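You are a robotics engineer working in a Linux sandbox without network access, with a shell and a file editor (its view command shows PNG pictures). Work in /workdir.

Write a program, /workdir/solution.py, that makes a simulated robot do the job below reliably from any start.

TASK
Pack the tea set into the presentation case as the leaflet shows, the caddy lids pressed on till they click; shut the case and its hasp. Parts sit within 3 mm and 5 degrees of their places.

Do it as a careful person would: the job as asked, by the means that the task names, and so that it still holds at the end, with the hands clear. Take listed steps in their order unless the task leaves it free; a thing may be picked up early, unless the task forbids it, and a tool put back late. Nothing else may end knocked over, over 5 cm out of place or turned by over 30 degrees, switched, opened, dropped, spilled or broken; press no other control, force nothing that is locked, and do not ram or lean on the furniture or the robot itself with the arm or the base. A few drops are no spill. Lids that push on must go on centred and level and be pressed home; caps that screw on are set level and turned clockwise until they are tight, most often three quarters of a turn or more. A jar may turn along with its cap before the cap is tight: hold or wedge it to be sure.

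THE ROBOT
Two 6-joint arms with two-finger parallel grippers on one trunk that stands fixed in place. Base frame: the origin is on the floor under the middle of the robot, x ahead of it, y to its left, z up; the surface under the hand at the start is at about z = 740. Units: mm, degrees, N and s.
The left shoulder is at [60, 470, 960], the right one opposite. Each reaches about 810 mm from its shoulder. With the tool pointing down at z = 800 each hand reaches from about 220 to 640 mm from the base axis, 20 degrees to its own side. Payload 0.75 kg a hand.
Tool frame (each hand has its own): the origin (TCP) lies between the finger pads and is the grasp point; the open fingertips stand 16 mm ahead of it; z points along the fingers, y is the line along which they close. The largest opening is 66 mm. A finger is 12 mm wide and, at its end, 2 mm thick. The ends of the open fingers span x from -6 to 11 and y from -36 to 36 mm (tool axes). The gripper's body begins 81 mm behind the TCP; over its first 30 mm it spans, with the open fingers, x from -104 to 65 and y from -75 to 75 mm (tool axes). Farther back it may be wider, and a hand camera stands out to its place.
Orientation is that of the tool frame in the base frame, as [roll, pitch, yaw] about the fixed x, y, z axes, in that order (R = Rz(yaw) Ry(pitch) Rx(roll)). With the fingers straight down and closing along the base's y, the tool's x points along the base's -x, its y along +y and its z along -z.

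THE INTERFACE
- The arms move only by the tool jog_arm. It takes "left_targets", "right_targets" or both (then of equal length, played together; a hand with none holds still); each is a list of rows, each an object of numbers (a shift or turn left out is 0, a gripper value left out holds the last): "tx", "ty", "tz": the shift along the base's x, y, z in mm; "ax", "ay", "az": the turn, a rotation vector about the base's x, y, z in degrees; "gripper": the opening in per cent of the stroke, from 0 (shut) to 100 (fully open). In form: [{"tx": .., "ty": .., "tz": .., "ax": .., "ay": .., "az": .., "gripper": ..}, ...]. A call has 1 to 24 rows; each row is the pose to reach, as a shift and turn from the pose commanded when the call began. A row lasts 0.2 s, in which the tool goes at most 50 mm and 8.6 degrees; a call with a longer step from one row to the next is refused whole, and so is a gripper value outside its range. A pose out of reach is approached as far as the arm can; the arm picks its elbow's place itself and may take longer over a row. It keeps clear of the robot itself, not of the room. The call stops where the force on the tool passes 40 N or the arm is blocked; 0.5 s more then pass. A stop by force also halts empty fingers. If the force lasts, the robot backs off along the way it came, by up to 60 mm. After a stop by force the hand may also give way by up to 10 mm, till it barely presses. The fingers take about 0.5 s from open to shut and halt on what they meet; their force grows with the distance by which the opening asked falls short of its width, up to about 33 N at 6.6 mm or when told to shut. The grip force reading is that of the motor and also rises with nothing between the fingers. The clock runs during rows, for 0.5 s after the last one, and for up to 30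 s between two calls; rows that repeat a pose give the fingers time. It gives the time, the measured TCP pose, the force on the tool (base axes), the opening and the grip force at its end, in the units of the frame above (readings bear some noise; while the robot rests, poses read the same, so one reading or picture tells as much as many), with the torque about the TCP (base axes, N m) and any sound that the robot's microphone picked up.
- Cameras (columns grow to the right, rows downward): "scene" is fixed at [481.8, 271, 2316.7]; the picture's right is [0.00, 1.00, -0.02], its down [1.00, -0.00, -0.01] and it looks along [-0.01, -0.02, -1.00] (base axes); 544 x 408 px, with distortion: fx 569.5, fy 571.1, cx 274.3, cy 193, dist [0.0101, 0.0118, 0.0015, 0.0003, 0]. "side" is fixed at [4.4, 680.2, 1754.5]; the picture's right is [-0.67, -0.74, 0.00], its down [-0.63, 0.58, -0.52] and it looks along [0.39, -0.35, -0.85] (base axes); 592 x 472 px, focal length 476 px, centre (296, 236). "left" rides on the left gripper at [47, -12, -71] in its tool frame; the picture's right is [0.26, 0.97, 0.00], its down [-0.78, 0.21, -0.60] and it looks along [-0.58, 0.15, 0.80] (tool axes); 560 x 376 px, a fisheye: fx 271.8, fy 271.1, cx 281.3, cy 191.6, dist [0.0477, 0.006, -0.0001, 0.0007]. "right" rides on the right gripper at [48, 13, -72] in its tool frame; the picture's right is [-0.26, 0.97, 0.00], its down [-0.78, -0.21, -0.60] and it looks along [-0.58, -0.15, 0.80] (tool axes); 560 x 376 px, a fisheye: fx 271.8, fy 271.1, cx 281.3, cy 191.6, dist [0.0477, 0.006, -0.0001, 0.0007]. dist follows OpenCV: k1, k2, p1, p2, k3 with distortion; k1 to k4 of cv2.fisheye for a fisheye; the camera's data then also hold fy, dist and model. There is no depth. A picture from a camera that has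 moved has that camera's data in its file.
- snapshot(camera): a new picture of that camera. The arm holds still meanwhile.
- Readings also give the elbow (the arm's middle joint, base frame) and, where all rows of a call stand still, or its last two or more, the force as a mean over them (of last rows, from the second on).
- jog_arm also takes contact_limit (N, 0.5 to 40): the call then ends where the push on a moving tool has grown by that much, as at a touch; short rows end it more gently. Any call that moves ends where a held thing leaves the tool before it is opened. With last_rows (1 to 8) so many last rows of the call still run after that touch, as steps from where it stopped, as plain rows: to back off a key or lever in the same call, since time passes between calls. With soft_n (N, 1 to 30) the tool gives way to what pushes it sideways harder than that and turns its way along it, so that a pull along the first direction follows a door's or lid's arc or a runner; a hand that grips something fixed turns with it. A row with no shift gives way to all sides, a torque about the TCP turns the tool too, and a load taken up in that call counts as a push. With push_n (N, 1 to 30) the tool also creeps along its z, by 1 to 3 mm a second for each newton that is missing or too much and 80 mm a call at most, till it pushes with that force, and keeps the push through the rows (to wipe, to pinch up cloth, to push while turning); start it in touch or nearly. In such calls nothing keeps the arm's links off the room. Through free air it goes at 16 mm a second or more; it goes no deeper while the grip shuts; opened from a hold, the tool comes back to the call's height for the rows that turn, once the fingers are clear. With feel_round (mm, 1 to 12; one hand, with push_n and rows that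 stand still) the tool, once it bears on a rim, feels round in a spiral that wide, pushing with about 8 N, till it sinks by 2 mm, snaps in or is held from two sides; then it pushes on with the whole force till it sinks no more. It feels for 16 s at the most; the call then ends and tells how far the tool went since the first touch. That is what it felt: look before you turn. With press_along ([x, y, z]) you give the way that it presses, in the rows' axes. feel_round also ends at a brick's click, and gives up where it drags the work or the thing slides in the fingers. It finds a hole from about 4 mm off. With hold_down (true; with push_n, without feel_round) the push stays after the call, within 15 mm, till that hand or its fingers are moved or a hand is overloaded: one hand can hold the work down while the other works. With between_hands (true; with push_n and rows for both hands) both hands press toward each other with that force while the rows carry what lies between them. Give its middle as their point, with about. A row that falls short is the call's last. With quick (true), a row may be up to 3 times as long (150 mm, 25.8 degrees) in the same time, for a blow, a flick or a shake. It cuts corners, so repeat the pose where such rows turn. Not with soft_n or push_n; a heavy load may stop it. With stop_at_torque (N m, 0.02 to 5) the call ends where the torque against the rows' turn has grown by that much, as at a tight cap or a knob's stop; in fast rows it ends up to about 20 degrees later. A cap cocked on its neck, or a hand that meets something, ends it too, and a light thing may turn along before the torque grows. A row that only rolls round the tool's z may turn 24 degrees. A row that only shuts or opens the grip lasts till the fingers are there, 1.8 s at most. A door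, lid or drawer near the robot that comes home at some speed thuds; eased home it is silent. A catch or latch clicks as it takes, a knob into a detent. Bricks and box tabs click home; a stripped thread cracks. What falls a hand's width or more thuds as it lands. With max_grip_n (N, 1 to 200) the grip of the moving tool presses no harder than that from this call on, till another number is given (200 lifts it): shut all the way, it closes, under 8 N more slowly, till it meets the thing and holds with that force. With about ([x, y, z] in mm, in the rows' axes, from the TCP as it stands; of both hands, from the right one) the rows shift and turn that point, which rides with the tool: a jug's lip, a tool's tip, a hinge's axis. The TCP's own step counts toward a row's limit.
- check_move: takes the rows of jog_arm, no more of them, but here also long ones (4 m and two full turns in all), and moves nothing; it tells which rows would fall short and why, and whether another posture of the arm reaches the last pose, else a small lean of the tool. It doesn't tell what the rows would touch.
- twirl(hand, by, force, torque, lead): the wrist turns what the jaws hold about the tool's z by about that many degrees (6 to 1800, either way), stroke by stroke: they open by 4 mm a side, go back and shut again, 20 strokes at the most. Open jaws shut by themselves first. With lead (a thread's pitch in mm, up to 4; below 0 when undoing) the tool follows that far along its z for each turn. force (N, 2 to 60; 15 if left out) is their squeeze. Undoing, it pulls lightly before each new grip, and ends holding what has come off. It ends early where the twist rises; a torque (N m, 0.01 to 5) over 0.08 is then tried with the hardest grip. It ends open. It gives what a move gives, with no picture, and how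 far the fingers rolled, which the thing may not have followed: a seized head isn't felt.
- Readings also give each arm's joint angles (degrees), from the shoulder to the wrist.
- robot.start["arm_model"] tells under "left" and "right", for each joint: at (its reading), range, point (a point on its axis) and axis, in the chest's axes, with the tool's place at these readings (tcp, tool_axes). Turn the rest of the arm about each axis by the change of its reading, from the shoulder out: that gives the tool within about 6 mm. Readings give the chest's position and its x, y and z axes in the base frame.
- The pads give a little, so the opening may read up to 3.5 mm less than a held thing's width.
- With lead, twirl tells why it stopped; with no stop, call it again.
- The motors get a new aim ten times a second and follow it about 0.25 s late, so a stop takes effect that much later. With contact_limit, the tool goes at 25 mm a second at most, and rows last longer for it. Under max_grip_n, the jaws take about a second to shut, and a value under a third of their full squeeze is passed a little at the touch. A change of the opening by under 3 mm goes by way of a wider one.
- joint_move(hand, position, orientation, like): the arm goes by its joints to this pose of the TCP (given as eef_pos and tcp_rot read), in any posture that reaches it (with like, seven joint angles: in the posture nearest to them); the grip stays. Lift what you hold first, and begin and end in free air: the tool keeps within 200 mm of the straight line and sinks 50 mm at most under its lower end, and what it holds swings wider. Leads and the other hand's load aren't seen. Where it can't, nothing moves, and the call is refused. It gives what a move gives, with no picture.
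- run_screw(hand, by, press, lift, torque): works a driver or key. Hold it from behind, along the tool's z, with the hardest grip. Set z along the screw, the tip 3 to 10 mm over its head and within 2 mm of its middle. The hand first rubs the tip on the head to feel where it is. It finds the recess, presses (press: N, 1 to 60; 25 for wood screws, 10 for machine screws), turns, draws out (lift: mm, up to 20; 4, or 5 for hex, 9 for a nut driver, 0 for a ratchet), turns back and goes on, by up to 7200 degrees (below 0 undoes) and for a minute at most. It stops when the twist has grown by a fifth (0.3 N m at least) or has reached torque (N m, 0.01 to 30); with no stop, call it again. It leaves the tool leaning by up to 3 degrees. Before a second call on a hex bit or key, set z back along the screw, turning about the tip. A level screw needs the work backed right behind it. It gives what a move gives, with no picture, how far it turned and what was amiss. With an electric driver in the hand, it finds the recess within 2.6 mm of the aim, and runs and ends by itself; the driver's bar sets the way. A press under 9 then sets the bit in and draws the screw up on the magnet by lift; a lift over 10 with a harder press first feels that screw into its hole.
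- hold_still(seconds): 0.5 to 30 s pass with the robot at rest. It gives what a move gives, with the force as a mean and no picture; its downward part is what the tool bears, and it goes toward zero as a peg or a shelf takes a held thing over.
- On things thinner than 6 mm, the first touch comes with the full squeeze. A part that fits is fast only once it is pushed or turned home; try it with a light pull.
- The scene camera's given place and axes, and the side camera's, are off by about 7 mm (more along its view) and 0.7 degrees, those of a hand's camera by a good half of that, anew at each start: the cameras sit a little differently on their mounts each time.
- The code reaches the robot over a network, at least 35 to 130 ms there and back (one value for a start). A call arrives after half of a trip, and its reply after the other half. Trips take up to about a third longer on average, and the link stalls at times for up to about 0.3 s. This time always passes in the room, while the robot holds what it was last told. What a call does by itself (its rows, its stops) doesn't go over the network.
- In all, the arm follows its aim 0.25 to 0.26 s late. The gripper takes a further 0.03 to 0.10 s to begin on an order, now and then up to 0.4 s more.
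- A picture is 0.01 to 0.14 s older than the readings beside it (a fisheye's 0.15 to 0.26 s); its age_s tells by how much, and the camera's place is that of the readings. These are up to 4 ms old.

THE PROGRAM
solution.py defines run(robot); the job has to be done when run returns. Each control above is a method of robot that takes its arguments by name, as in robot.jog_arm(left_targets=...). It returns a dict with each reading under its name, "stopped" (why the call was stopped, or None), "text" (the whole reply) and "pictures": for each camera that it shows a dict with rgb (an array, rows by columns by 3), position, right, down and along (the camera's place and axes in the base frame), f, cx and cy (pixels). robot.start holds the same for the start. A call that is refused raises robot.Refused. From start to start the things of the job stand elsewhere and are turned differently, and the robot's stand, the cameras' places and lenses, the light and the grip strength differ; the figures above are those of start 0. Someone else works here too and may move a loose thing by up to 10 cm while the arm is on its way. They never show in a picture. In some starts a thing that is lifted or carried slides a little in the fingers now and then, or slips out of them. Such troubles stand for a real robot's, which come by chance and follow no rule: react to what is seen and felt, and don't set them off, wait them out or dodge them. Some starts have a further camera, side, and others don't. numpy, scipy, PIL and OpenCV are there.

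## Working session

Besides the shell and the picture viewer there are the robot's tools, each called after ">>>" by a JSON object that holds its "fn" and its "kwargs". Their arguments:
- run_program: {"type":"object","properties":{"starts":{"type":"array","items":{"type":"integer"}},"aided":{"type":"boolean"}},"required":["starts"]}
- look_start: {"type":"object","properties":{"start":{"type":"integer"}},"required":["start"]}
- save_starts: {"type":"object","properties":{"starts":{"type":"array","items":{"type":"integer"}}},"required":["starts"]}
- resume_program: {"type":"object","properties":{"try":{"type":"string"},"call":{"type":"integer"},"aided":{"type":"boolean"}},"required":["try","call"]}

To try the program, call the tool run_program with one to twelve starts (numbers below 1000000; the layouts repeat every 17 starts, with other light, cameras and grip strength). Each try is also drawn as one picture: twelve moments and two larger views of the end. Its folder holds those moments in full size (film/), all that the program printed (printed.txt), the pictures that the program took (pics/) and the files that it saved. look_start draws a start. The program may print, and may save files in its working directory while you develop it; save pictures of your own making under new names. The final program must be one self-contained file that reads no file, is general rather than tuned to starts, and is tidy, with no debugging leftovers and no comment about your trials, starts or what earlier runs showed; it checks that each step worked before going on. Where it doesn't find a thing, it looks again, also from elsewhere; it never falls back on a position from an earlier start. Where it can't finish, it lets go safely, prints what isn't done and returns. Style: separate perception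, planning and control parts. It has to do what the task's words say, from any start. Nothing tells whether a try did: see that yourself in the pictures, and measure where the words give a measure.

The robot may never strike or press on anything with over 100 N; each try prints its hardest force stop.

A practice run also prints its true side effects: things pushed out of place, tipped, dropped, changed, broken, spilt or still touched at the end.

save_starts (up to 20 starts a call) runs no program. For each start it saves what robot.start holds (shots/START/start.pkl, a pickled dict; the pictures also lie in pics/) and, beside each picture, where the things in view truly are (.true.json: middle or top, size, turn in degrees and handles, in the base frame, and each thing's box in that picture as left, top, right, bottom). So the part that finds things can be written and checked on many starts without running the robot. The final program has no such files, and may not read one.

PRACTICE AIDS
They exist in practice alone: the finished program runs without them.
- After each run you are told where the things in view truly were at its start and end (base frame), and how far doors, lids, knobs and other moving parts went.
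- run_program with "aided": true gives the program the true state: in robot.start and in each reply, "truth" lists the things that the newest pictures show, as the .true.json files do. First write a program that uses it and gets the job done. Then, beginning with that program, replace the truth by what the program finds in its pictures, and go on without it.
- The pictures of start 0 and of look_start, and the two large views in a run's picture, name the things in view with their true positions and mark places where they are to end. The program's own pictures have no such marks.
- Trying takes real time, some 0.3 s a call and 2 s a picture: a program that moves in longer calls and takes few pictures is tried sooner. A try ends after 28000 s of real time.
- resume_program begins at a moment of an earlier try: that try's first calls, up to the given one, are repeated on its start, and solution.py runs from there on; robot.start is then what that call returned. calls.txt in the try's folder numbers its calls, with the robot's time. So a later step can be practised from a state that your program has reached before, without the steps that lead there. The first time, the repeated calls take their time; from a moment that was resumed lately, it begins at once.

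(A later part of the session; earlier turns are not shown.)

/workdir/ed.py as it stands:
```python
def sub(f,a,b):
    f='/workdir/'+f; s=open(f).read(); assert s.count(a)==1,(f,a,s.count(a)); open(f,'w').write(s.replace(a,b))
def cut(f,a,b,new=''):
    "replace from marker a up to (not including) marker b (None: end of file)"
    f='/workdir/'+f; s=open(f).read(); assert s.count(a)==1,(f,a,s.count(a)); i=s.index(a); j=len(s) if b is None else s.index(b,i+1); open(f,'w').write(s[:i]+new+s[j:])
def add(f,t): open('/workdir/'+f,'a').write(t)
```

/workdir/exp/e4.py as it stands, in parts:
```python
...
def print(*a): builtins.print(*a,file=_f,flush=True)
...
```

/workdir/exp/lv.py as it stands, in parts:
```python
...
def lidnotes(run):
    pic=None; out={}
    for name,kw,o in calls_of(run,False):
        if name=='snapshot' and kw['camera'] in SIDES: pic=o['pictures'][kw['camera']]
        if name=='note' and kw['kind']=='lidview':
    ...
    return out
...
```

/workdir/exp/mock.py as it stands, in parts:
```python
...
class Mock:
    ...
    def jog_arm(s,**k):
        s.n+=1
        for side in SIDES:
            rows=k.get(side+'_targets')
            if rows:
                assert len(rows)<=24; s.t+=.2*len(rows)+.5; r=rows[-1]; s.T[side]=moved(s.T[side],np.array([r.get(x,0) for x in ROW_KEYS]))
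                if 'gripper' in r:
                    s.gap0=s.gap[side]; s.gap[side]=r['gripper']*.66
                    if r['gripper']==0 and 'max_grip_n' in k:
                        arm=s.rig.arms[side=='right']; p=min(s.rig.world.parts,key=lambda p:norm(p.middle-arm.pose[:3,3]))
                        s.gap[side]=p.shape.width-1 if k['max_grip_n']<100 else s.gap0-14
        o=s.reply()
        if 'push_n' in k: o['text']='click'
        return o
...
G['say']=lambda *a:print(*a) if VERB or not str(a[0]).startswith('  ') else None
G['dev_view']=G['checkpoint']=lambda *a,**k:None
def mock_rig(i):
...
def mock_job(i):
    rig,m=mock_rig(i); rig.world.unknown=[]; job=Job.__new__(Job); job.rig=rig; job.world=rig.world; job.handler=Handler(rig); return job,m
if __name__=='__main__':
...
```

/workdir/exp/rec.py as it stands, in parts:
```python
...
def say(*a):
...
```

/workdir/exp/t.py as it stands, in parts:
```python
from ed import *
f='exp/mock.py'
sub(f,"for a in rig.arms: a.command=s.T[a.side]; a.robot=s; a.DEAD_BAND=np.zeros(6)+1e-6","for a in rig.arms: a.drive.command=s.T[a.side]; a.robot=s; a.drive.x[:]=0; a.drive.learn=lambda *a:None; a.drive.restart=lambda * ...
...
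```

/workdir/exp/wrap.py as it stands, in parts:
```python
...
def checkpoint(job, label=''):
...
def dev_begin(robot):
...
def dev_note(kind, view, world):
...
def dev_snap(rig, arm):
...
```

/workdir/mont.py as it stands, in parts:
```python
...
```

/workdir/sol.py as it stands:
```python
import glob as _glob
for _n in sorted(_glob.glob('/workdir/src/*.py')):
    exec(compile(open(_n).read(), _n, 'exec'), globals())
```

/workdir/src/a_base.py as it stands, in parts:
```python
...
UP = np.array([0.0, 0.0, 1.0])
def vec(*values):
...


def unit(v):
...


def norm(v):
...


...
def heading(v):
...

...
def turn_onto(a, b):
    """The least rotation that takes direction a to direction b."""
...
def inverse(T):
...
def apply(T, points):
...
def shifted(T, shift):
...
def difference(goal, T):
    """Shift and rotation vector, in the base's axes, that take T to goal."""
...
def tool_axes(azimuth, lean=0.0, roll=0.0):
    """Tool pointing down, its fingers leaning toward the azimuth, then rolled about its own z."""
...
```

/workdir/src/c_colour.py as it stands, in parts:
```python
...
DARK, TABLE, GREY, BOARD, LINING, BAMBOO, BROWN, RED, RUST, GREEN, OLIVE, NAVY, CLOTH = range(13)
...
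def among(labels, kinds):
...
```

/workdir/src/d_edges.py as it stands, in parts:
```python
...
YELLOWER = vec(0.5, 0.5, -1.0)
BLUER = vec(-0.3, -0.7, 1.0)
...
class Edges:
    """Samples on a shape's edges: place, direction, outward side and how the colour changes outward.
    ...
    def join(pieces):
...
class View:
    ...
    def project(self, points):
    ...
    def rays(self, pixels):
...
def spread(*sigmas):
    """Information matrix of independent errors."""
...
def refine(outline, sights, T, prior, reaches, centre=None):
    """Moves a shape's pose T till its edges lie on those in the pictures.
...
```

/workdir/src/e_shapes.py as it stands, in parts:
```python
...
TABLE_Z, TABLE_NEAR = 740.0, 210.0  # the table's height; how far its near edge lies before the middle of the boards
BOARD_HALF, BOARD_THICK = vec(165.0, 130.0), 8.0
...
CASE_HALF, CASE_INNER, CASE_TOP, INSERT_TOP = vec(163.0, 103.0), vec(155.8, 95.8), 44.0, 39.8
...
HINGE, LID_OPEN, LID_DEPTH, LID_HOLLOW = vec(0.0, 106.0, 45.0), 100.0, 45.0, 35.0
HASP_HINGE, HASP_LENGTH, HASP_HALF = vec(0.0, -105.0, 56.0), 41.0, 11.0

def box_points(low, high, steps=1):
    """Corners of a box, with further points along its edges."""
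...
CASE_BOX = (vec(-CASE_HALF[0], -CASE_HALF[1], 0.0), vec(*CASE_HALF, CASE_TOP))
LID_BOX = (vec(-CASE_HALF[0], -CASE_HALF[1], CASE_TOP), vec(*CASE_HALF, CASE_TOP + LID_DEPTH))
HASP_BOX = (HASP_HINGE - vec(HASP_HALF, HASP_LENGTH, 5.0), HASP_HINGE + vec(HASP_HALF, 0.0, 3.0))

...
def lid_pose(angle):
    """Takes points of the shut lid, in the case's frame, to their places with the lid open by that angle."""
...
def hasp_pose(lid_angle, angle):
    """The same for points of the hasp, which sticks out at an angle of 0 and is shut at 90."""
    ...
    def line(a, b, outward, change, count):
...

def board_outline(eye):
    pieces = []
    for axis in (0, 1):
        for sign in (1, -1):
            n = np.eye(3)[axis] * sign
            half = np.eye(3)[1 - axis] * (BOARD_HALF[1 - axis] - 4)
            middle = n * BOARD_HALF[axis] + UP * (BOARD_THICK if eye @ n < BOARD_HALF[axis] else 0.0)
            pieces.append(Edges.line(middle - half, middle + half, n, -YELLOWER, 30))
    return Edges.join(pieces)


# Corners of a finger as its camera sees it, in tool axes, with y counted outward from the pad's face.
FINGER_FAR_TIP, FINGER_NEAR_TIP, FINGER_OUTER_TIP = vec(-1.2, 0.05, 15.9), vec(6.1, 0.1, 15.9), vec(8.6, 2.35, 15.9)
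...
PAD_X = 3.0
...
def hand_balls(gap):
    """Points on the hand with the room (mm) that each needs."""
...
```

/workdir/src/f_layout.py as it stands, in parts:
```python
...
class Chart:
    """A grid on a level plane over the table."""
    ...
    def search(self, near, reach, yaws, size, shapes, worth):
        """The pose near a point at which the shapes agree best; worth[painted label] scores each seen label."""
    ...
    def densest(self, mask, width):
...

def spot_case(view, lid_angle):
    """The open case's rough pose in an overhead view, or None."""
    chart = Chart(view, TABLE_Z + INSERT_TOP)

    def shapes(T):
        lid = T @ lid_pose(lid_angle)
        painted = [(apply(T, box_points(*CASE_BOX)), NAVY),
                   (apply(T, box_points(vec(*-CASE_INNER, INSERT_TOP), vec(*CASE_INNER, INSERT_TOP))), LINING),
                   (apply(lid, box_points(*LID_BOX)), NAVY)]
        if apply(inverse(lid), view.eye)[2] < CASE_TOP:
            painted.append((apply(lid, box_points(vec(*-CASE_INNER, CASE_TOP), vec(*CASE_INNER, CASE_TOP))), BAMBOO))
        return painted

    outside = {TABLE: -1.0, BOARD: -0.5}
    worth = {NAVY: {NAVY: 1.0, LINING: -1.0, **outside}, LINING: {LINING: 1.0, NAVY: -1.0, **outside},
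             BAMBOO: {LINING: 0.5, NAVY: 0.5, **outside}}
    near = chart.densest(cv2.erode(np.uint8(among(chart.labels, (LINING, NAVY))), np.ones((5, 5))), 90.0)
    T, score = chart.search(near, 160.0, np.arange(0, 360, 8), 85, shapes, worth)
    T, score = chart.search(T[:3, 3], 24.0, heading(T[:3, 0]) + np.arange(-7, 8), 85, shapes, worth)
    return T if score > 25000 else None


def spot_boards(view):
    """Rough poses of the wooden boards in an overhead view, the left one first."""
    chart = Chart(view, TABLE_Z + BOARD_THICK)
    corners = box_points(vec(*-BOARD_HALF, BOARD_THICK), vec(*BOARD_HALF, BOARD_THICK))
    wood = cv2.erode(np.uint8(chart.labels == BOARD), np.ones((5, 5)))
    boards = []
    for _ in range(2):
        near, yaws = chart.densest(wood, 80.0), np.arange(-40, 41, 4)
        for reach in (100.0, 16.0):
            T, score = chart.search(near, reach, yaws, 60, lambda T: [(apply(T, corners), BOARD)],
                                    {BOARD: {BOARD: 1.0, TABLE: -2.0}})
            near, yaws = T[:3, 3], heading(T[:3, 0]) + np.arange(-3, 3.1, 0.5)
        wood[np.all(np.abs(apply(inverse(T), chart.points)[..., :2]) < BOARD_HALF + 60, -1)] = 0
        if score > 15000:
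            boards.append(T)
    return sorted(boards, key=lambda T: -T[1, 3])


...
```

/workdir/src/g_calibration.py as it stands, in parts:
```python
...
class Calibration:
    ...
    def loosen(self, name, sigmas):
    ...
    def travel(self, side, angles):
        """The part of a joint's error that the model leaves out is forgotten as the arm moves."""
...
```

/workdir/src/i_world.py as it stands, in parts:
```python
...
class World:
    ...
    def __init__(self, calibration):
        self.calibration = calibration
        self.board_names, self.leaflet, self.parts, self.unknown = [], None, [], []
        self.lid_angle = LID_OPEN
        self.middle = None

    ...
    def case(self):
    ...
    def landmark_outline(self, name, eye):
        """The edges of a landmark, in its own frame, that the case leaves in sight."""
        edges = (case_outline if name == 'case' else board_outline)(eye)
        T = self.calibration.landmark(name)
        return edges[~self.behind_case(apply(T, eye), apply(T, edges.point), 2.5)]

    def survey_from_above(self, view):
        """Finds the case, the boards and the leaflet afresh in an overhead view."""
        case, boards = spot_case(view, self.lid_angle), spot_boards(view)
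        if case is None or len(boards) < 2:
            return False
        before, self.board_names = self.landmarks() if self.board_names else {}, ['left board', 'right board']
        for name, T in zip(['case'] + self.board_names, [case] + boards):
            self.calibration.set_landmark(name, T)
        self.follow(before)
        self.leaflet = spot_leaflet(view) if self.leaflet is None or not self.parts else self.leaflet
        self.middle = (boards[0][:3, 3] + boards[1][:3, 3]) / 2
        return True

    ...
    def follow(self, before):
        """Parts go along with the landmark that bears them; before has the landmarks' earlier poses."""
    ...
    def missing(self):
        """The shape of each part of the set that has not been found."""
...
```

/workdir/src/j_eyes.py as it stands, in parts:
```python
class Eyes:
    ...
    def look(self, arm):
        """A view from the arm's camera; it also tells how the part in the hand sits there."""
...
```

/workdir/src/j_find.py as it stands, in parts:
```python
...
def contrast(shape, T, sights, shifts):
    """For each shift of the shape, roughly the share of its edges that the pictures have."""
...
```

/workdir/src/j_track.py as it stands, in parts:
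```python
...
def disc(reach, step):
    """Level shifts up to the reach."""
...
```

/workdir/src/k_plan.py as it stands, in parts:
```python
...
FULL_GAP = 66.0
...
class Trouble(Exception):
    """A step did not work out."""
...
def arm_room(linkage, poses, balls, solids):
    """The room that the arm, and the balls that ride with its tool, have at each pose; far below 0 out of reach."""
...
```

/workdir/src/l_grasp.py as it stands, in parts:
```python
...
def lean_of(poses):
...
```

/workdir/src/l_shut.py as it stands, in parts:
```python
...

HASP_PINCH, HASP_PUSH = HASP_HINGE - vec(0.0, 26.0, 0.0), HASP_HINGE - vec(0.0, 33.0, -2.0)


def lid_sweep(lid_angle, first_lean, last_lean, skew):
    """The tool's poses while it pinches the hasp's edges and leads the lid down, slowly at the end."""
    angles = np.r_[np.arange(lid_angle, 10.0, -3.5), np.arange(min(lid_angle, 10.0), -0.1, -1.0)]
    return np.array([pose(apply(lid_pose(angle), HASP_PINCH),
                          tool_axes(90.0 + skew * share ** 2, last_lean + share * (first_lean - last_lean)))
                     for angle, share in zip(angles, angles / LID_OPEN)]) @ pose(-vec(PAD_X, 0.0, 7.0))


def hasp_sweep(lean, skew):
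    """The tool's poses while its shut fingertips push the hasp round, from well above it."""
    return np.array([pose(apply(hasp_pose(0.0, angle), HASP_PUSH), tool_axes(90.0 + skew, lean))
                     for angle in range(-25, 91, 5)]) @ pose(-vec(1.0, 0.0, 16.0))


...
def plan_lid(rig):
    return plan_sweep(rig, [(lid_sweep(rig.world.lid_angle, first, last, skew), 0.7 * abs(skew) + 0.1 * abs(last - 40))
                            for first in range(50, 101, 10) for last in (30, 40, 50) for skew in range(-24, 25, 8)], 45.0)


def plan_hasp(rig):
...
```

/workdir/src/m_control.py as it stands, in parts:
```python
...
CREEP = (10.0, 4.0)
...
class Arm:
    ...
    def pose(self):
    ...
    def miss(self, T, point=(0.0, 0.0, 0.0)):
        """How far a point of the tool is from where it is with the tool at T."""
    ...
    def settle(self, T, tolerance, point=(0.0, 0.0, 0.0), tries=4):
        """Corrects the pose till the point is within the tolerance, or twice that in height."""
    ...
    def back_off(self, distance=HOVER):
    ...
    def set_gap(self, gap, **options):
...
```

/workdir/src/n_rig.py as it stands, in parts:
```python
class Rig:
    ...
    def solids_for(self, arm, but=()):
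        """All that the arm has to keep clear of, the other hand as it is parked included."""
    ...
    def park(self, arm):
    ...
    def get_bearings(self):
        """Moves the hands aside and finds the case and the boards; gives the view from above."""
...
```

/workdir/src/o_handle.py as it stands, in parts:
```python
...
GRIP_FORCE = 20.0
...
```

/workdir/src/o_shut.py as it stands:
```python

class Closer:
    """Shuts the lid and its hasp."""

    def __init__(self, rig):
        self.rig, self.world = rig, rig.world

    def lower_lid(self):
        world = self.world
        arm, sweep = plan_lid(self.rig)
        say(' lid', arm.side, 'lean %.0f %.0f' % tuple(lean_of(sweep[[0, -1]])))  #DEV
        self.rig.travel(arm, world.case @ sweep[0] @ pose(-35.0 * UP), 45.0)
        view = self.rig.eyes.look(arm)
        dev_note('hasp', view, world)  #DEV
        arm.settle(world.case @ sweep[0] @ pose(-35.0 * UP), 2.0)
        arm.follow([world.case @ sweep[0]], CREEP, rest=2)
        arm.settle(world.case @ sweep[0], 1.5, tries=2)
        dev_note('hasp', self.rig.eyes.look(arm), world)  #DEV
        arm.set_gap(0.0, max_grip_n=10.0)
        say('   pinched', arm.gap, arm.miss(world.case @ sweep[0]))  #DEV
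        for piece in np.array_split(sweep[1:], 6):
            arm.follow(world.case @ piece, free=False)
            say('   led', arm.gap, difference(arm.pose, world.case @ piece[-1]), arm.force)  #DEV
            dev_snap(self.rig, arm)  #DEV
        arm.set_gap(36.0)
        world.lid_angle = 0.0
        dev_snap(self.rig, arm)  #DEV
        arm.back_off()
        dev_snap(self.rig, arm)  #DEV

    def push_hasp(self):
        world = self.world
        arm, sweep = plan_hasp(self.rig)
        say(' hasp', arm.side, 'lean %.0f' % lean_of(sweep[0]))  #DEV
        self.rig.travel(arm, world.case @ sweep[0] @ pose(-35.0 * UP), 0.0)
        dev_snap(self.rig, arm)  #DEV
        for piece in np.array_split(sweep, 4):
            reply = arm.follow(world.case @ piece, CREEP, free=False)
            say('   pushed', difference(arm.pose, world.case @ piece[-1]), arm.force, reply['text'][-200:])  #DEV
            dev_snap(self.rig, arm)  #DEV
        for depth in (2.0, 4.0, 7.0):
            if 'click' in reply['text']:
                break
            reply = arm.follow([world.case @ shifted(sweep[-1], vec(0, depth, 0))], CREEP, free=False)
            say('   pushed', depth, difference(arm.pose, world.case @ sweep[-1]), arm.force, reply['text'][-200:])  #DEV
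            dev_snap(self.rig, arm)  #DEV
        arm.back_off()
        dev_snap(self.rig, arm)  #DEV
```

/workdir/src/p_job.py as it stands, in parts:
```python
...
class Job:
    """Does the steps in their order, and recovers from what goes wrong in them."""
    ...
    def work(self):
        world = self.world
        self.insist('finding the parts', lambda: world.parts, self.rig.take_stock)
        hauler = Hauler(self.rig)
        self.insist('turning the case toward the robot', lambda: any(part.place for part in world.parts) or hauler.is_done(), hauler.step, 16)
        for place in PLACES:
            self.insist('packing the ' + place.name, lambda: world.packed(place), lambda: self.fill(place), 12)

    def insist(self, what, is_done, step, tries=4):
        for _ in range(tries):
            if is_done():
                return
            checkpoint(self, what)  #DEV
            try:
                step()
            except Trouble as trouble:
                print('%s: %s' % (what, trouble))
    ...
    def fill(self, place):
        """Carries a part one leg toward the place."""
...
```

```bash
cd /workdir && cat > /tmp/p.py <<'EOF'
from ed import *
sub('src/e_shapes.py',"vec(0.0, -105.0, 56.0), 41.0, 11.0","vec(0.0, -105.5, 61.5), 40.0, 13.0")
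sub('src/e_shapes.py','''def board_outline(eye):
    pieces = []
    for axis in (0, 1):
        for sign in (1, -1):
            n = np.eye(3)[axis] * sign
            half = np.eye(3)[1 - axis] * (BOARD_HALF[1 - axis] - 4)
            middle = n * BOARD_HALF[axis] + UP * (BOARD_THICK if eye @ n < BOARD_HALF[axis] else 0.0)
            pieces.append(Edges.line(middle - half, middle + half, n, -YELLOWER, 30))
    return Edges.join(pieces)
''','''def slab_outline(eye, half_size, height, change):
    pieces = []
    for axis in (0, 1):
        for sign in (1, -1):
            n = np.eye(3)[axis] * sign
            half = np.eye(3)[1 - axis] * (half_size[1 - axis] - 4)
            middle = n * half_size[axis] + UP * (height if eye @ n < half_size[axis] else 0.0)
            pieces.append(Edges.line(middle - half, middle + half, n, change, 30))
    return Edges.join(pieces)


def shut_case_outline(eye):
    return slab_outline(eye, CASE_HALF, CASE_TOP + LID_DEPTH, -BLUER)


def board_outline(eye):
    return slab_outline(eye, BOARD_HALF, BOARD_THICK, -YELLOWER)


class Hasp:
    """The brass plate, as it sticks out of the shut lid."""
    middle = HASP_HINGE - vec(0.0, HASP_LENGTH / 2, 0.0)

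    @staticmethod
    def outline(eye):
        across, along = vec(HASP_HALF, 0.0, 0.0), vec(0.0, HASP_LENGTH / 2 + 1.0, 0.0)
        return Edges.join([Edges.line(Hasp.middle + side - half, Hasp.middle + side + half, unit(side), -YELLOWER, 10)
                           for side, half in ((across, along), (-across, along), (along, across), (-along, across))])
''')
cut('src/f_layout.py','def spot_case(','def spot_boards(','''def spot_case(view, yaws, lid_angles):
    """The case's rough pose and the angle of its lid, from among those given, in an overhead view; or None."""
    chart = Chart(view, TABLE_Z + INSERT_TOP)

    def shapes(T, lid_angle):
        lid = T @ lid_pose(lid_angle)
        painted = [(apply(T, box_points(*CASE_BOX)), NAVY),
                   (apply(T, box_points(vec(*-CASE_INNER, INSERT_TOP), vec(*CASE_INNER, INSERT_TOP))), LINING),
                   (apply(lid, box_points(*LID_BOX)), NAVY)]
        if apply(inverse(lid), view.eye)[2] < CASE_TOP:
            painted.append((apply(lid, box_points(vec(*-CASE_INNER, CASE_TOP), vec(*CASE_INNER, CASE_TOP))), BAMBOO))
        return painted

    outside = {TABLE: -1.0, BOARD: -0.5}
    worth = {NAVY: {NAVY: 1.0, LINING: -1.0, **outside}, LINING: {LINING: 1.0, NAVY: -1.0, **outside},
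             BAMBOO: {LINING: 0.5, NAVY: 0.5, **outside}}
    near = chart.densest(cv2.erode(np.uint8(among(chart.labels, (LINING, NAVY))), np.ones((5, 5))), 90.0)
    fits = []
    for angle in lid_angles:
        T, score = chart.search(near, 160.0, yaws, 85, lambda T: shapes(T, angle), worth)
        T, score = chart.search(T[:3, 3], 24.0, heading(T[:3, 0]) + np.arange(-7, 8), 85, lambda T: shapes(T, angle), worth)
        fits.append((score, T, angle))
    say('   case seen', [(round(f[0]), f[2]) for f in fits])  #DEV
    score, T, angle = max(fits, key=lambda fit: fit[0])
    return (T, angle) if score > 15000 else None


''')
sub('src/i_world.py','''        self.lid_angle = LID_OPEN
''','''        self.lid_angle, self.lid_touched, self.hasp_shut = LID_OPEN, False, False
''')
sub('src/i_world.py','''        edges = (case_outline if name''','''        if name == 'case' and not self.lid_angle:
            return shut_case_outline(eye)
        edges = (case_outline if name''')
sub('src/i_world.py','''        case, boards = spot_case(view, self.lid_angle), spot_boards(view)
        if case is None or len(boards) < 2:
            return False
''','''        yaws, lid_angles = np.arange(0, 360, 8), [LID_OPEN]
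        if self.lid_touched:
            yaws, lid_angles = heading(self.case[:3, 0]) + np.arange(-32, 33, 8), [0.0, 45.0, 60.0, 75.0, 88.0, LID_OPEN]
        seen, boards = spot_case(view, yaws, lid_angles), spot_boards(view)
        if not seen or len(boards) < 2:
            return False
        case, self.lid_angle = seen
''')
add('src/j_track.py','''

def see_hasp(world, view, angles):
    """The hasp's angle, from among those given, as the view shows it, and its shift from its place; or None."""
    sights, fits = [(view, view.hidden)], []
    for angle in angles:
        T = world.case @ hasp_pose(world.lid_angle, angle)
        middle = apply(T, Hasp.middle)
        shifts = disc(10.0, 1.5) @ turn_onto(UP, unit(view.eye - middle)).T
        start = shifted(T, shifts[contrast(Hasp, T, sights, shifts).argmax()])
        fit = refine(Hasp.outline, sights, start, spread(2, 2, 2, 0.2, 0.2, 0.2), (5, 3, 2))
        fits.append((fit.support, angle, apply(fit.T, Hasp.middle) - middle))
    say('   hasp', [(round(f[0], 2), f[1]) for f in fits], max(fits, key=lambda fit: fit[0])[2])  #DEV
    support, angle, shift = max(fits, key=lambda fit: fit[0])
    return (angle, shift) if support > 0.4 else None
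''')
sub('src/l_shut.py','np.arange(min(lid_angle, 10.0), -0.1, -1.0)]','np.linspace(10.0, 0.0, 21)]')
sub('src/l_shut.py',"pose(-vec(PAD_X, 0.0, 7.0))","pose(-vec(PAD_X, 0.0, 4.0))")
sub('src/l_shut.py',"for angle in range(-25, 91, 5)])","for angle in np.r_[-25:75:5, 75:91:2.5]])")
add('src/l_shut.py','''

def hasp_viewpoint(rig, arm):
    """A pose of the tool from which its camera looks down along the front of the shut case."""
    poses = rig.world.case @ np.array([pose([0.0, -128.0, 118.0], tool_axes(90.0 + skew, lean))
                                       for lean in (0, 8, 16) for skew in (0, -20, 20, -40, 40)])
    return poses[np.argmax(arm_room(arm.linkage, poses, hand_balls(FULL_GAP), rig.solids_for(arm)) > 8.0)]
''')
open('src/o_shut.py','w').write('''

class Closer:
    """Shuts the lid and its hasp."""

    def __init__(self, rig):
        self.rig, self.world, self.eyes = rig, rig.world, rig.eyes

    def lower_lid(self):
        rig, world = self.rig, self.world
        arm, sweep = plan_lid(rig)
        say(' lid', arm.side, 'lean %.0f %.0f' % tuple(lean_of(sweep[[0, -1]])))  #DEV
        poses = world.case @ sweep
        rig.travel(arm, poses[0] @ pose(-35.0 * UP), HASP_OPENING)
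        view = self.eyes.look(arm)
        dev_note('hasp', view, world)  #DEV
        seen = see_hasp(world, view, range(-30, 31, 10))
        if not seen:
            raise Trouble('the hasp is not where it should be')
        angle, shift = seen
        shift += (world.case @ (hasp_pose(world.lid_angle, angle) - lid_pose(world.lid_angle)) @ np.r_[HASP_PINCH, 1.0])[:3]
        poses[:, :3, 3] += np.linspace(1.0, -0.5, len(poses)).clip(0.0)[:, None] * shift
        world.lid_touched = True
        arm.follow(poses[:1], CREEP, rest=2)
        arm.settle(poses[0], 1.5, tries=2)
        arm.set_gap(0.0, max_grip_n=GRIP_FORCE)
        say('   pinched', arm.gap, arm.miss(poses[0]))  #DEV
        if abs(arm.gap - 2 * HASP_HALF) > 5.0:
            raise Trouble('the hasp is not between the fingers')
        arm.follow(poses[1:], free=False)
        say('   led', arm.gap, difference(arm.pose, poses[-1]), arm.force)  #DEV
        dev_snap(rig, arm)  #DEV
        arm.set_gap(HASP_OPENING)
        arm.back_off()
        world.lid_angle = 0.0
        rig.get_bearings()

    def push_hasp(self):
        rig, world = self.rig, self.world
        arm, sweep = plan_hasp(rig)
        say(' hasp', arm.side, 'lean %.0f' % lean_of(sweep[0]))  #DEV
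        self.check_hasp(arm)
        if world.hasp_shut:
            return
        rig.travel(arm, world.case @ sweep[0] @ pose(-35.0 * UP), 0.0)
        arm.follow(world.case @ np.vstack([sweep, [shifted(sweep[-1], vec(0.0, 3.0, 0.0))]]), CREEP, free=False, rest=2)
        say('   pushed', difference(arm.pose, world.case @ sweep[-1]), arm.force)  #DEV
        arm.back_off()
        world.calibration.loosen('case', (3.0, 3.0, 1.0))
        self.check_hasp(arm)

    def check_hasp(self, arm):
        self.rig.travel(arm, hasp_viewpoint(self.rig, arm), FULL_GAP)
        view = self.eyes.look(arm)
        dev_note('hasp', view, self.world)  #DEV
        seen = see_hasp(self.world, view, np.r_[-30:70:10, 70:91:4])
        if 'case' in view.astray or not seen:
            raise Trouble('the case or its hasp is not where it was')
        self.world.hasp_shut = seen[0] > 84.0
''')
sub('src/l_shut.py',"for skew in range(-24, 25, 8)], 45.0)","for skew in range(-24, 25, 8)], HASP_OPENING)")
sub('src/l_shut.py',"HASP_HINGE - vec(0.0, 33.0, -2.0)\n","HASP_HINGE - vec(0.0, 35.0, -2.0)\nHASP_OPENING = 48.0\n")
sub('src/p_job.py','''lambda: self.fill(place), 12)
''','''lambda: self.fill(place), 12)
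        self.shut()

    def shut(self):
        world, closer = self.world, Closer(self.rig)
        self.insist('shutting the lid', lambda: not world.lid_angle, closer.lower_lid)
        self.insist('shutting the hasp', lambda: world.hasp_shut, closer.push_hasp)
        for arm in self.rig.arms:
            self.rig.park(arm)
''')
EOF
./py /tmp/p.py
cat > exp/e12.py <<'EOF'

def run(robot):
    robot, job = dev_begin(robot)
    job.world.lid_touched = job.world.hasp_shut = False
    try:
        job.shut()
    except Trouble as e:
        print('FAILED', e)
    checkpoint(job, 'end')
EOF
cat > exp/t3.py <<'EOF'
from lv import *
G=vars(sys.modules['sol']); G['say']=print
N=lidnotes('019_start6')
class W: pass
for n,lid in ((3,100),(6,100),(24,0),(30,0),(33,0),(57,0)):
    v,k=N[n]; w=W(); w.case=k['case']; w.lid_angle=lid
    print(n,see_hasp(w,v,np.r_[-30:70:10, 70:91:4]))
EOF
./py exp/t3.py | sed 's/np.float64//g;s/np.int64//g'; cat exp/mk.py
```

```text
   hasp [((0.34), (-30)), ((0.61), (-20)), ((0.57), (-10)), ((0.62), (0)), ((0.85), (10)), ((0.55), (20)), ((0.5), (30)), ((0.35), (40)), ((0.13), (50)), ((0.33), (60)), ((0.14), (70)), ((0.54), (74)), ((0.25), (78)), ((0.25), (82)), ((0.12), (86)), ((0.12), (90))] [ 0.35 -5.13  0.29]
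3 ((10), array([ 0.35, -5.13,  0.29]))
   hasp [((0.25), (-30)), ((0.28), (-20)), ((0.19), (-10)), ((0.6), (0)), ((0.62), (10)), ((0.4), (20)), ((0.19), (30)), ((0.36), (40)), ((0.24), (50)), ((0.27), (60)), ((0.23), (70)), ((0.15), (74)), ((0.41), (78)), ((0.27), (82)), ((0.31), (86)), ((0.1), (90))] [-0.28 -4.46 -1.51]
6 ((10), array([-0.28, -4.46, -1.51]))
   hasp [((0.26), (-30)), ((0.23), (-20)), ((0.39), (-10)), ((0.08), (0)), ((0.48), (10)), ((0.61), (20)), ((0.7), (30)), ((0.4), (40)), ((0.4), (50)), ((0.44), (60)), ((0.45), (70)), ((0.42), (74)), ((0.4), (78)), ((0.59), (82)), ((0.59), (86)), ((0.37), (90))] [1.2  1.48 1.32]
24 ((30), array([1.2 , 1.48, 1.32]))
   hasp [((0.3), (-30)), ((0.46), (-20)), ((0.37), (-10)), ((0.42), (0)), ((0.59), (10)), ((0.6), (20)), ((0.68), (30)), ((0.35), (40)), ((0.32), (50)), ((0.41), (60)), ((0.54), (70)), ((0.62), (74)), ((0.38), (78)), ((0.29), (82)), ((0.28), (86)), ((0.43), (90))] [1.15 1.43 1.11]
30 ((30), array([1.15, 1.43, 1.11]))
   hasp [((0.64), (-30)), ((0.45), (-20)), ((0.4), (-10)), ((0.45), (0)), ((0.35), (10)), ((0.61), (20)), ((0.7), (30)), ((0.49), (40)), ((0.28), (50)), ((0.27), (60)), ((0.65), (70)), ((0.66), (74)), ((0.44), (78)), ((0.45), (82)), ((0.45), (86)), ((0.43), (90))] [1.26 1.   1.65]
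33 ((30), array([1.26, 1.  , 1.65]))
   hasp [((0.0), (-30)), ((0.02), (-20)), ((0.0), (-10)), ((0.21), (0)), ((0.21), (10)), ((0.17), (20)), ((0.21), (30)), ((0.28), (40)), ((0.31), (50)), ((0.26), (60)), ((0.28), (70)), ((0.3), (74)), ((0.33), (78)), ((0.4), (82)), ((0.45), (86)), ((0.47), (90))] [0.9  0.49 1.1 ]
57 ((90), array([0.9 , 0.49, 1.1 ]))
from dev import *
from sol import *
RUNS={int(os.path.basename(r).split('start')[1]):os.path.basename(r) for r in glob.glob('/workdir/runs/01[123]_start*')}
def truth_of(run):
    d={}
    for n,k,o in calls_of(run,False):
        for t in o.get('truth') or []: d[(t['name'],tuple(t['centre']))]=t
    return list(d.values())
def load(i):
    D=pickle.load(open(f'/workdir/exp/sv{i}.pkl','rb'))
    for v in D['views']+[D['top']]:
        v.image=cv2.GaussianBlur(v.raw.astype(np.float32),(0,0),0.6)*np.float32(v.gains); v.labels=materials(v.image)
        h,w=v.hidden.shape; v.cluttered=grown(cv2.resize(np.uint8(~D['world'].in_work_area(v.on_level(np.mgrid[1.5:w:4,1.5:h:4].T,TABLE_Z))),(w,h)),3)
    return D
class Fake:
    def __init__(s,start): s.start=start
    def snapshot(s,**k): return s.o
if __name__=='__main__':
  for i in range(17):
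    it=(c for c in calls_of(RUNS[i]) if c[0]!='note'); robot=Fake(next(it)[2]); rig=Rig(robot); views=[]
    rig.world.survey_from_above(rig.eyes.overhead(robot.start['pictures']['scene']))
    for n,k,o in it:
        robot.o=o
        if n=='jog_arm': rig.arms['right_targets' in k].take(o)
        elif k['camera']=='scene': top=rig.eyes.find_landmarks()
        else: views.append(rig.eyes.look(rig.arms[k['camera']=='right']))
    a=[v.astray for v in views if v.astray]
    for v in views: rig.eyes.relocate(v)
    if a: print('astray',a)
    top.place(rig.calibration.mount('scene'))
    print(i,len(views),' '.join('%d/%d'%tuple(np.sum(list(v.support.values()),0)) if v.support else '-' for v in views))
    for v in views+[top]:
        v.gains=(v.image/np.maximum(cv2.GaussianBlur(v.raw.astype(np.float32),(0,0),0.6),1e-6))[200,280]; del v.image, v.labels
    pickle.dump(dict(world=rig.world,views=views,top=top,truth=truth_of(RUNS[i])),open(f'exp/sv{i}.pkl','wb'))
def rig_of(i):
    D=load(i); rig=Rig(Fake(next(calls_of(RUNS[i]))[2])); W=D['world']; rig.world=W; rig.calibration=W.calibration; rig.eyes.world=W; rig.eyes.calibration=W.calibration
    for a in rig.arms: a.calibration=W.calibration; a.angles=a.linkage.solve(rig.parking_pose(a))[0]
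    S={s.name:s for s in TEA_SET}; W.parts=[Part(S[n],T,1.0) for n,T in pickle.load(open(f'/workdir/exp/parts{i}.pkl','rb'))]
    return rig,D
def survey_of(run,upto):
    it=(c for c in calls_of(run) if c[0]!='note'); robot=Fake(next(it)[2]); rig=Rig(robot); views=[]
    rig.world.survey_from_above(rig.eyes.overhead(robot.start['pictures']['scene']))
    for i,(n,k,o) in enumerate(it):
        if i>=upto: break
        robot.o=o
        if n=='jog_arm': rig.arms['right_targets' in k].take(o)
        elif k['camera']=='scene': top=rig.eyes.find_landmarks()
        else: views.append(rig.eyes.look(rig.arms[k['camera']=='right']))
    for v in views: rig.eyes.relocate(v)
    return rig,views,top
```

```bash
cd /workdir && cat > /tmp/p.py <<'EOF'
from ed import *
cut('src/e_shapes.py','class Hasp:','# Corners of a finger','')
sub('src/e_shapes.py','''HASP_BOX = (''','''HASP_PLATE = HASP_HINGE + np.array([(x, y, 0.0) for x, y in (
    (-HASP_HALF, 2.0), (HASP_HALF, 2.0), (HASP_HALF, -HASP_LENGTH), (-HASP_HALF, -HASP_LENGTH))])
HASP_BOX = (''')
cut('src/j_track.py','def see_hasp(',None,'''def see_hasp(world, view):
    """The hasp's angle as the view shows it, and its shift from where it should be; or None."""
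    brass = np.uint8((view.image @ np.float32(YELLOWER) > 0.2 * view.image[..., 1] + 2.0) & (view.hidden == 0))
    contours = cv2.findContours(brass, cv2.RETR_EXTERNAL, cv2.CHAIN_APPROX_SIMPLE)[0]
    patches = [np.float32(cv2.convexHull(contour)[:, 0]) for contour in contours if cv2.contourArea(contour) > 300]
    best = (0.5, None)
    for angle in range(-40, 91, 2):
        corners = apply(world.case @ hasp_pose(world.lid_angle, angle), HASP_PLATE)
        plate, middle = np.float32(view.project(corners)), corners.mean(0)
        for patch in patches:
            here, there = centroid(plate), centroid(patch)
            shift = (view.rays(there) - view.rays(here)) * norm(middle - view.eye)
            common = cv2.intersectConvexConvex(plate + np.float32(there - here), patch)[0]
            merit = common / (cv2.contourArea(plate) + cv2.contourArea(patch) - common) - 0.02 * norm(shift)
            if merit > best[0]:
                best = (merit, (angle, shift))
    say('   hasp', best)  #DEV
    return best[1]


def centroid(polygon):
    moments = cv2.moments(polygon)
    return vec(moments['m10'], moments['m01']) / (moments['m00'] + 1e-9)
''')
sub('src/o_shut.py',"see_hasp(world, view, range(-30, 31, 10))","see_hasp(world, view)")
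sub('src/o_shut.py',"see_hasp(self.world, view, np.r_[-30:70:10, 70:91:4])","see_hasp(self.world, view)")
sub('exp/t3.py',"print(n,see_hasp(w,v,np.r_[-30:70:10, 70:91:4]))","see_hasp(w,v)")
EOF
./py /tmp/p.py; ./py exp/t3.py
```

```text
   hasp (0.8702549179284047, (4, array([ 0.44, -4.87,  0.06])))
   hasp (0.8557724006843458, (10, array([ 0.51, -4.23,  0.28])))
   hasp (0.8476925319755151, (30, array([0.2 , 1.97, 0.94])))
   hasp (0.8949846347587811, (30, array([0.11, 1.6 , 0.43])))
   hasp (0.902808637238979, (30, array([0.39, 1.26, 0.79])))
   hasp (0.5, None)
```

```bash
cd /workdir && ./build exp/rec.py exp/wrap.py exp/e12.py && sed -i "s/job.shut()/job.shut()/" exp/e12.py && cat > /tmp/p.py <<'EOF'
from ed import *
sub('exp/mock.py',"G['dev_view']=G['checkpoint']=lambda *a,**k:None","""G['dev_view']=G['checkpoint']=G['dev_note']=G['dev_snap']=lambda *a,**k:None
def _hasp(w,v):
    w.looks=getattr(w,'looks',0)+1; return (5,np.zeros(3)) if w.looks<3 else (90,np.zeros(3))
G['see_hasp']=_hasp""")
sub('exp/mock.py',"s.gap[side]=p.shape.width-1 if","s.gap[side]=26 if s.rig.world.lid_touched else p.shape.width-1 if")
sub('exp/mock.py',"rig.world.unknown=[];","rig.world.unknown=[]; rig.world.lid_touched=rig.world.hasp_shut=False;")
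EOF
./py /tmp/p.py; ./py exp/mock.py haul v 13 2>&1 | tail
```

```text
3187 solution.py
   grip [-0.  0.  0.] gap 48.300000000000004
   pulled [-0.  0.  0.  0.  0.  0.] 48.300000000000004
   pulled [-0. -0.  0.  0.  0. -0.] 48.300000000000004
   case [448.26  92.12] -89.87204183320964 slip [0. 0. 0. 0. 0. 0.]
 lid left lean 50 40
   pinched 26 [-0.  0.  0.]
   led 26 [ 0. -0.  0. -0. -0. -0.] [0. 0. 0.]
 hasp left lean 34
   pushed [ 3.    0.01  0.   -0.   -0.    0.  ] [0. 0. 0.]
calls 29 cpu 8
```

>>> {"fn": "resume_program", "kwargs": {"try": "017_start6", "call": 43, "aided": true}}

```text
start 6: the program ran to its end; ended at 165 s after 20 calls; force stops 0; side effects: none; picture: runs/020_start6/film.png
truly, at the start (base frame, mm): presentation case middle [566.0, 143.0, 762.0], turned 175.0 degrees; teapot middle [445.0, 588.0, 773.0], turned -163.0 degrees; infuser middle [428.0, 456.0, 764.0], turned -47.0 degrees; teapot lid middle [516.0, 371.0, 760.0], turned 2.0 degrees; pitcher middle [616.0, 382.0, 773.0], turned 14.0 degrees; tea sieve middle [351.0, 479.0, 757.0], turned -91.0 degrees; red caddy middle [447.0, 386.0, 777.0], turned 16.0 degrees; green caddy middle [617.0, 454.0, 777.0], turned -100.0 degrees; bamboo saucer middle [369.0, -102.0, 755.0], turned -6.0 degrees; flowered cup middle [487.0, -137.0, 765.0], turned 10.0 degrees; bamboo saucer middle [360.0, -188.0, 755.0], turned 152.0 degrees; flowered cup middle [374.0, -283.0, 765.0], turned -149.0 degrees; bamboo saucer middle [592.0, -314.0, 755.0], turned 75.0 degrees; flowered cup middle [603.0, -112.0, 765.0], turned 145.0 degrees; bamboo saucer middle [546.0, -230.0, 755.0], turned 107.0 degrees; flowered cup middle [722.0, -200.0, 757.0], turned 136.0 degrees
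truly, at the end (base frame, mm): presentation case middle [466.0, 117.0, 762.0], turned -90.0 degrees; teapot middle [445.0, 588.0, 773.0], turned -163.0 degrees; infuser middle [428.0, 456.0, 764.0], turned -47.0 degrees; teapot lid middle [516.0, 371.0, 760.0], turned 2.0 degrees; pitcher middle [616.0, 382.0, 773.0], turned 14.0 degrees; tea sieve middle [351.0, 479.0, 757.0], turned -91.0 degrees; red caddy middle [447.0, 386.0, 777.0], turned 16.0 degrees; green caddy middle [617.0, 454.0, 777.0], turned -100.0 degrees; bamboo saucer middle [370.0, -104.0, 755.0], turned -6.0 degrees; flowered cup middle [488.0, -139.0, 765.0], turned 10.0 degrees; bamboo saucer middle [361.0, -190.0, 755.0], turned 152.0 degrees; flowered cup middle [375.0, -285.0, 765.0], turned -149.0 degrees; bamboo saucer middle [593.0, -316.0, 755.0], turned 75.0 degrees; flowered cup middle [604.0, -114.0, 765.0], turned 145.0 degrees; bamboo saucer middle [547.0, -232.0, 755.0], turned 107.0 degrees; flowered cup middle [722.0, -200.0, 757.0], turned 136.0 degrees
```

```bash
cd /workdir && cut -c1-250 runs/020_start6/log.txt; cat runs/020_start6/printed.txt; P=runs/020_start6/pics; ls $P | grep png | tr '\n' ' '; ./py mont.py v/a.png 3 1 $(ls $P/*_left.png | tail -4)
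```

```text
== checkpoint 43 shutting the lid t 105.5 cpu 2
 lid left lean 50 40
   hasp #2 {} 
   hasp (0.8491413582456442, (4, array([ 0.5, -4.6,  0.2])))
   pinched 25.6 [-0.2  0.2 -0.7]
   led 26.0 [ 4.2  1.3  3.1  0.6 -0.7 -0.6] [0.7 2.4 7.8]
   snap #7 {} 
   case seen [(68712, 0.0), (30584, 45.0), (4744, 60.0), (-19848, 75.0), (-31288, 88.0), (-25912, 100.0)]
== checkpoint 54 shutting the hasp t 134.3 cpu 7
 hasp left lean 42
   hasp #13 {'c': '50/57', 'l': '17/18'} 
   hasp (0.8521326984273861, (8, array([-1.4, -1.5, -0.6])))
   call 16 jog_arm {'heard': 'thud'}
   pushed [-1.9 -1.6 -1.7  0.1  0.2 -0.7] [-6.3  5.9  4.4]
   hasp #19 {'c': '50/55', 'l': '17/18'} 
   hasp (0.9306241007122444, (88, array([0.1, 0.8, 0.1])))
== checkpoint 63 end t 165.2 cpu 8
058_scene.png 061_left.png 067_left.png 072_scene.png 075_left.png 083_left.png 
```

View /workdir/v/a.png

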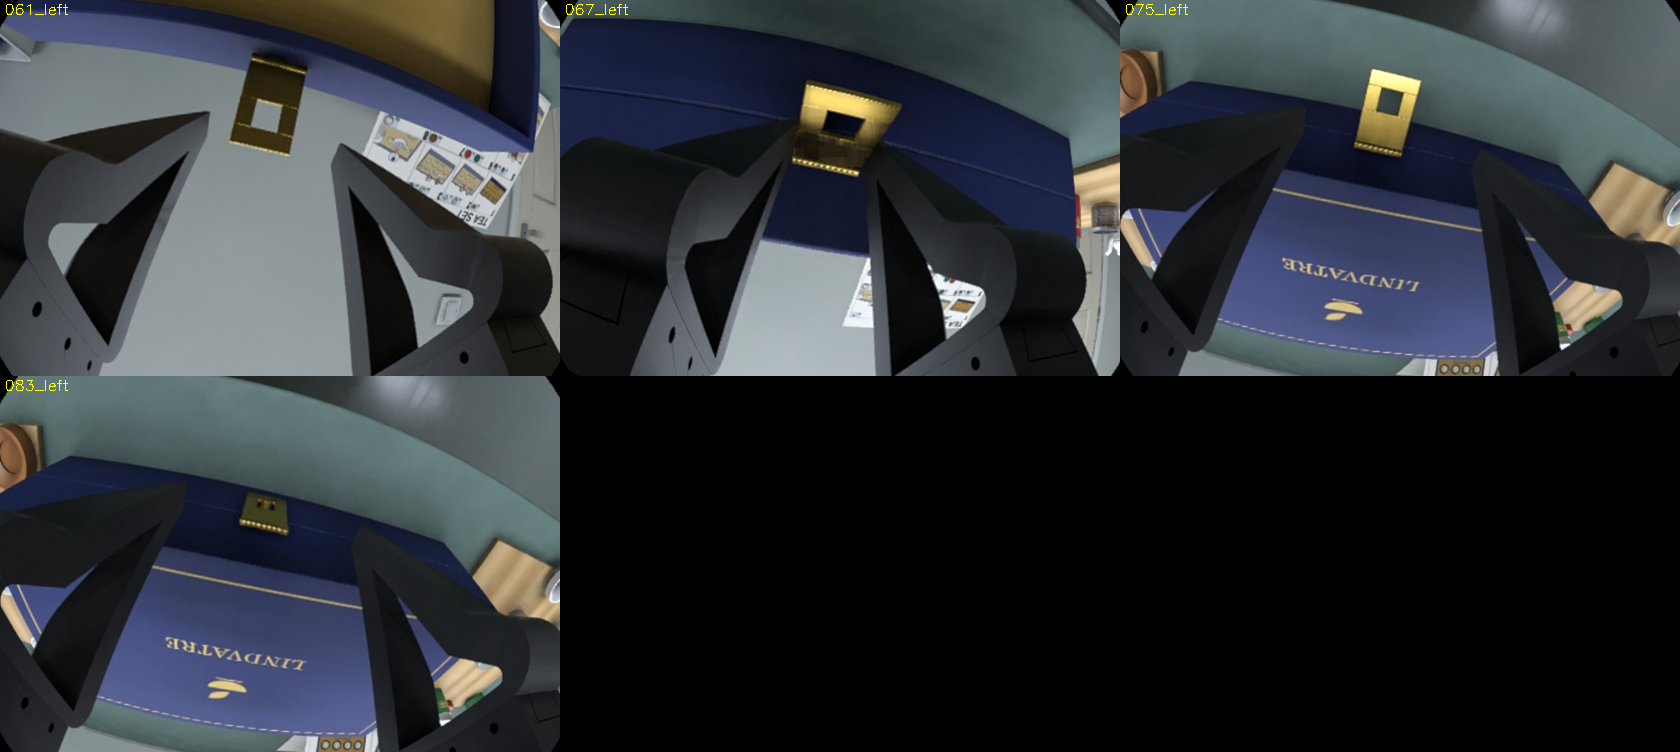

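```bash
cd /workdir && cat > exp/e13.py <<'EOF'

def run(robot):
    robot, job = dev_begin(robot)
    job = job or Job(robot)
    try:
        job.work()
    except Trouble as e:
        print('FAILED', e)
    checkpoint(job, 'end')
    print('calls', robot.n, 'case', job.world.case[:2, 3], heading(job.world.case[:3, 0]), 'missing', [s.name for s in job.world.missing()])
EOF
(timeout 500 ./py exp/mock.py 14 0 > /tmp/m1.txt 2>&1 &  timeout 500 ./py exp/mock.py 6 7 > /tmp/m2.txt 2>&1; wait); cut -c1-150 /tmp/m1.txt | head -60; grep -E "=====|FAILED|calls|Error|trouble" /tmp/m1.txt /tmp/m2.txt
```

```text
===== 14 [494.49 -31.94] [456. -26.]
 leg teapot left risk 1.09 lean 10 tilt 0 final
 leg pitcher left risk 0.78 lean 0 tilt 0 [280.  18. 740.]
 leg pitcher right risk 0.42 lean 20 tilt 0 final
 leg infuser left risk 0.38 lean 20 tilt 0 final
 leg sieve left risk 0.87 lean 40 tilt 0 final
 leg teapot lid left risk 0.38 lean 20 tilt 0 final
 leg red caddy left risk 0.69 lean 0 tilt 0 [280.  18. 740.]
 leg red caddy right risk 0.33 lean 10 tilt 0 final
 leg green caddy left risk 0.63 lean 0 tilt 0 [280.  18. 740.]
 leg green caddy right risk 0.27 lean 0 tilt 0 final
 leg red lid left risk 0.69 lean 0 tilt 0 [280.  18. 740.]
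 leg red lid right risk 0.31 lean 10 tilt 0 final
 leg green lid left risk 0.71 lean 0 tilt 0 [280.  18. 740.]
 leg green lid right risk 0.35 lean 10 tilt 0 final
 leg saucer 1 left risk 0.30 lean 0 tilt 0 final
 leg saucer 2 right risk 0.60 lean 10 tilt 0 final
 leg saucer 3 right risk 0.27 lean 0 tilt 0 final
 leg saucer 4 right risk 0.25 lean 11 tilt 11 final
 leg cup 1 right risk 0.64 lean 30 tilt 0 final
 leg cup 2 right risk 0.30 lean 10 tilt 0 final
 leg cup 3 right risk 0.62 lean 7 tilt 63 [ 472.   -390.    751.79]
 leg cup 3 right risk 0.17 lean 0 tilt 0 final
 leg cup 4 right risk 0.52 lean 35 tilt 65 final
 leg scoop right risk 0.77 lean 0 tilt 0 final
 lid right lean 80 40
 hasp right lean 42
calls 418 cpu 51
===== 0 [502.77 179.29] [462. 140.]
 way [(503.0, 179.0, -10), (446.0, 170.0, -10), (446.0, 170.0, -33), (446.0, 170.0, -56), (446.0, 170.0, -79), (457.0, 150.0, -90)] ['sieve', 'saucer'
 way [(503.0, 179.0, -10), (446.0, 170.0, -10), (446.0, 170.0, -33), (446.0, 170.0, -56), (446.0, 170.0, -79), (457.0, 150.0, -90)] ['sieve', 'cup']
 way [(503.0, 179.0, -10), (446.0, 170.0, -10), (446.0, 170.0, -33), (446.0, 170.0, -56), (446.0, 170.0, -79), (457.0, 150.0, -90)] ['cup']
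 way [(503.0, 179.0, -10), (446.0, 170.0, -10), (446.0, 170.0, -33), (446.0, 170.0, -56), (446.0, 170.0, -79), (457.0, 150.0, -90)] []
 haul left 48.300000000000004 [-34.   -78.85] lean 0 21 1.29
 leg teapot left risk 0.47 lean 0 tilt 0 final
 leg pitcher left risk 0.18 lean 0 tilt 0 final
 leg infuser left risk 0.73 lean 8 tilt 92 [290.92 108.05 757.04]
 leg infuser left risk 0.78 lean 40 tilt 80 final
 leg sieve left risk 0.19 lean 0 tilt 0 final
 leg teapot lid left risk 0.30 lean 10 tilt 0 final
 leg red caddy left risk 0.30 lean 10 tilt 0 final
 leg green caddy left risk 0.54 lean 20 tilt 0 final
 leg red lid left risk 0.31 lean 10 tilt 0 final
 leg green lid left risk 0.39 lean 20 tilt 0 final
 leg saucer 1 left risk 0.81 lean 20 tilt 0 final
 leg saucer 2 left risk 0.40 lean 10 tilt 0 final
 leg saucer 3 right risk 0.66 lean 0 tilt 0 [286.   4. 740.]
 leg saucer 3 left risk 0.30 lean 0 tilt 0 final
 leg saucer 4 right risk 0.65 lean 10 tilt 0 final
 leg cup 1 right risk 0.56 lean 0 tilt 0 [286.   4. 740.]
 leg cup 1 left risk 0.20 lean 0 tilt 0 final
 leg cup 2 right risk 0.61 lean 10 tilt 0 [286.   4. 740.]
 leg cup 2 left risk 0.20 lean 0 tilt 0 final
 leg cup 3 right risk 0.65 lean 30 tilt 0 final
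 leg cup 4 right risk 0.61 lean 30 tilt 0 final
 leg scoop right risk 1.15 lean 0 tilt 0 [286.   4. 740.]
 leg scoop left risk 0.78 lean 0 tilt 0 final
 lid left lean 50 40
 hasp left lean 34
calls 452 cpu 83
/tmp/m1.txt:===== 14 [494.49 -31.94] [456. -26.]
/tmp/m1.txt:calls 418 cpu 51
/tmp/m1.txt:===== 0 [502.77 179.29] [462. 140.]
/tmp/m1.txt:calls 452 cpu 83
/tmp/m2.txt:===== 6 [562.14 145.  ] [504. 122.]
/tmp/m2.txt:calls 438 cpu 28
/tmp/m2.txt:===== 7 [550.28  30.02] [462.  32.]
/tmp/m2.txt:calls 450 cpu 29
```

```bash
cd /workdir && ./build exp/rec.py exp/wrap.py exp/e13.py
```

```text
3188 solution.py
```

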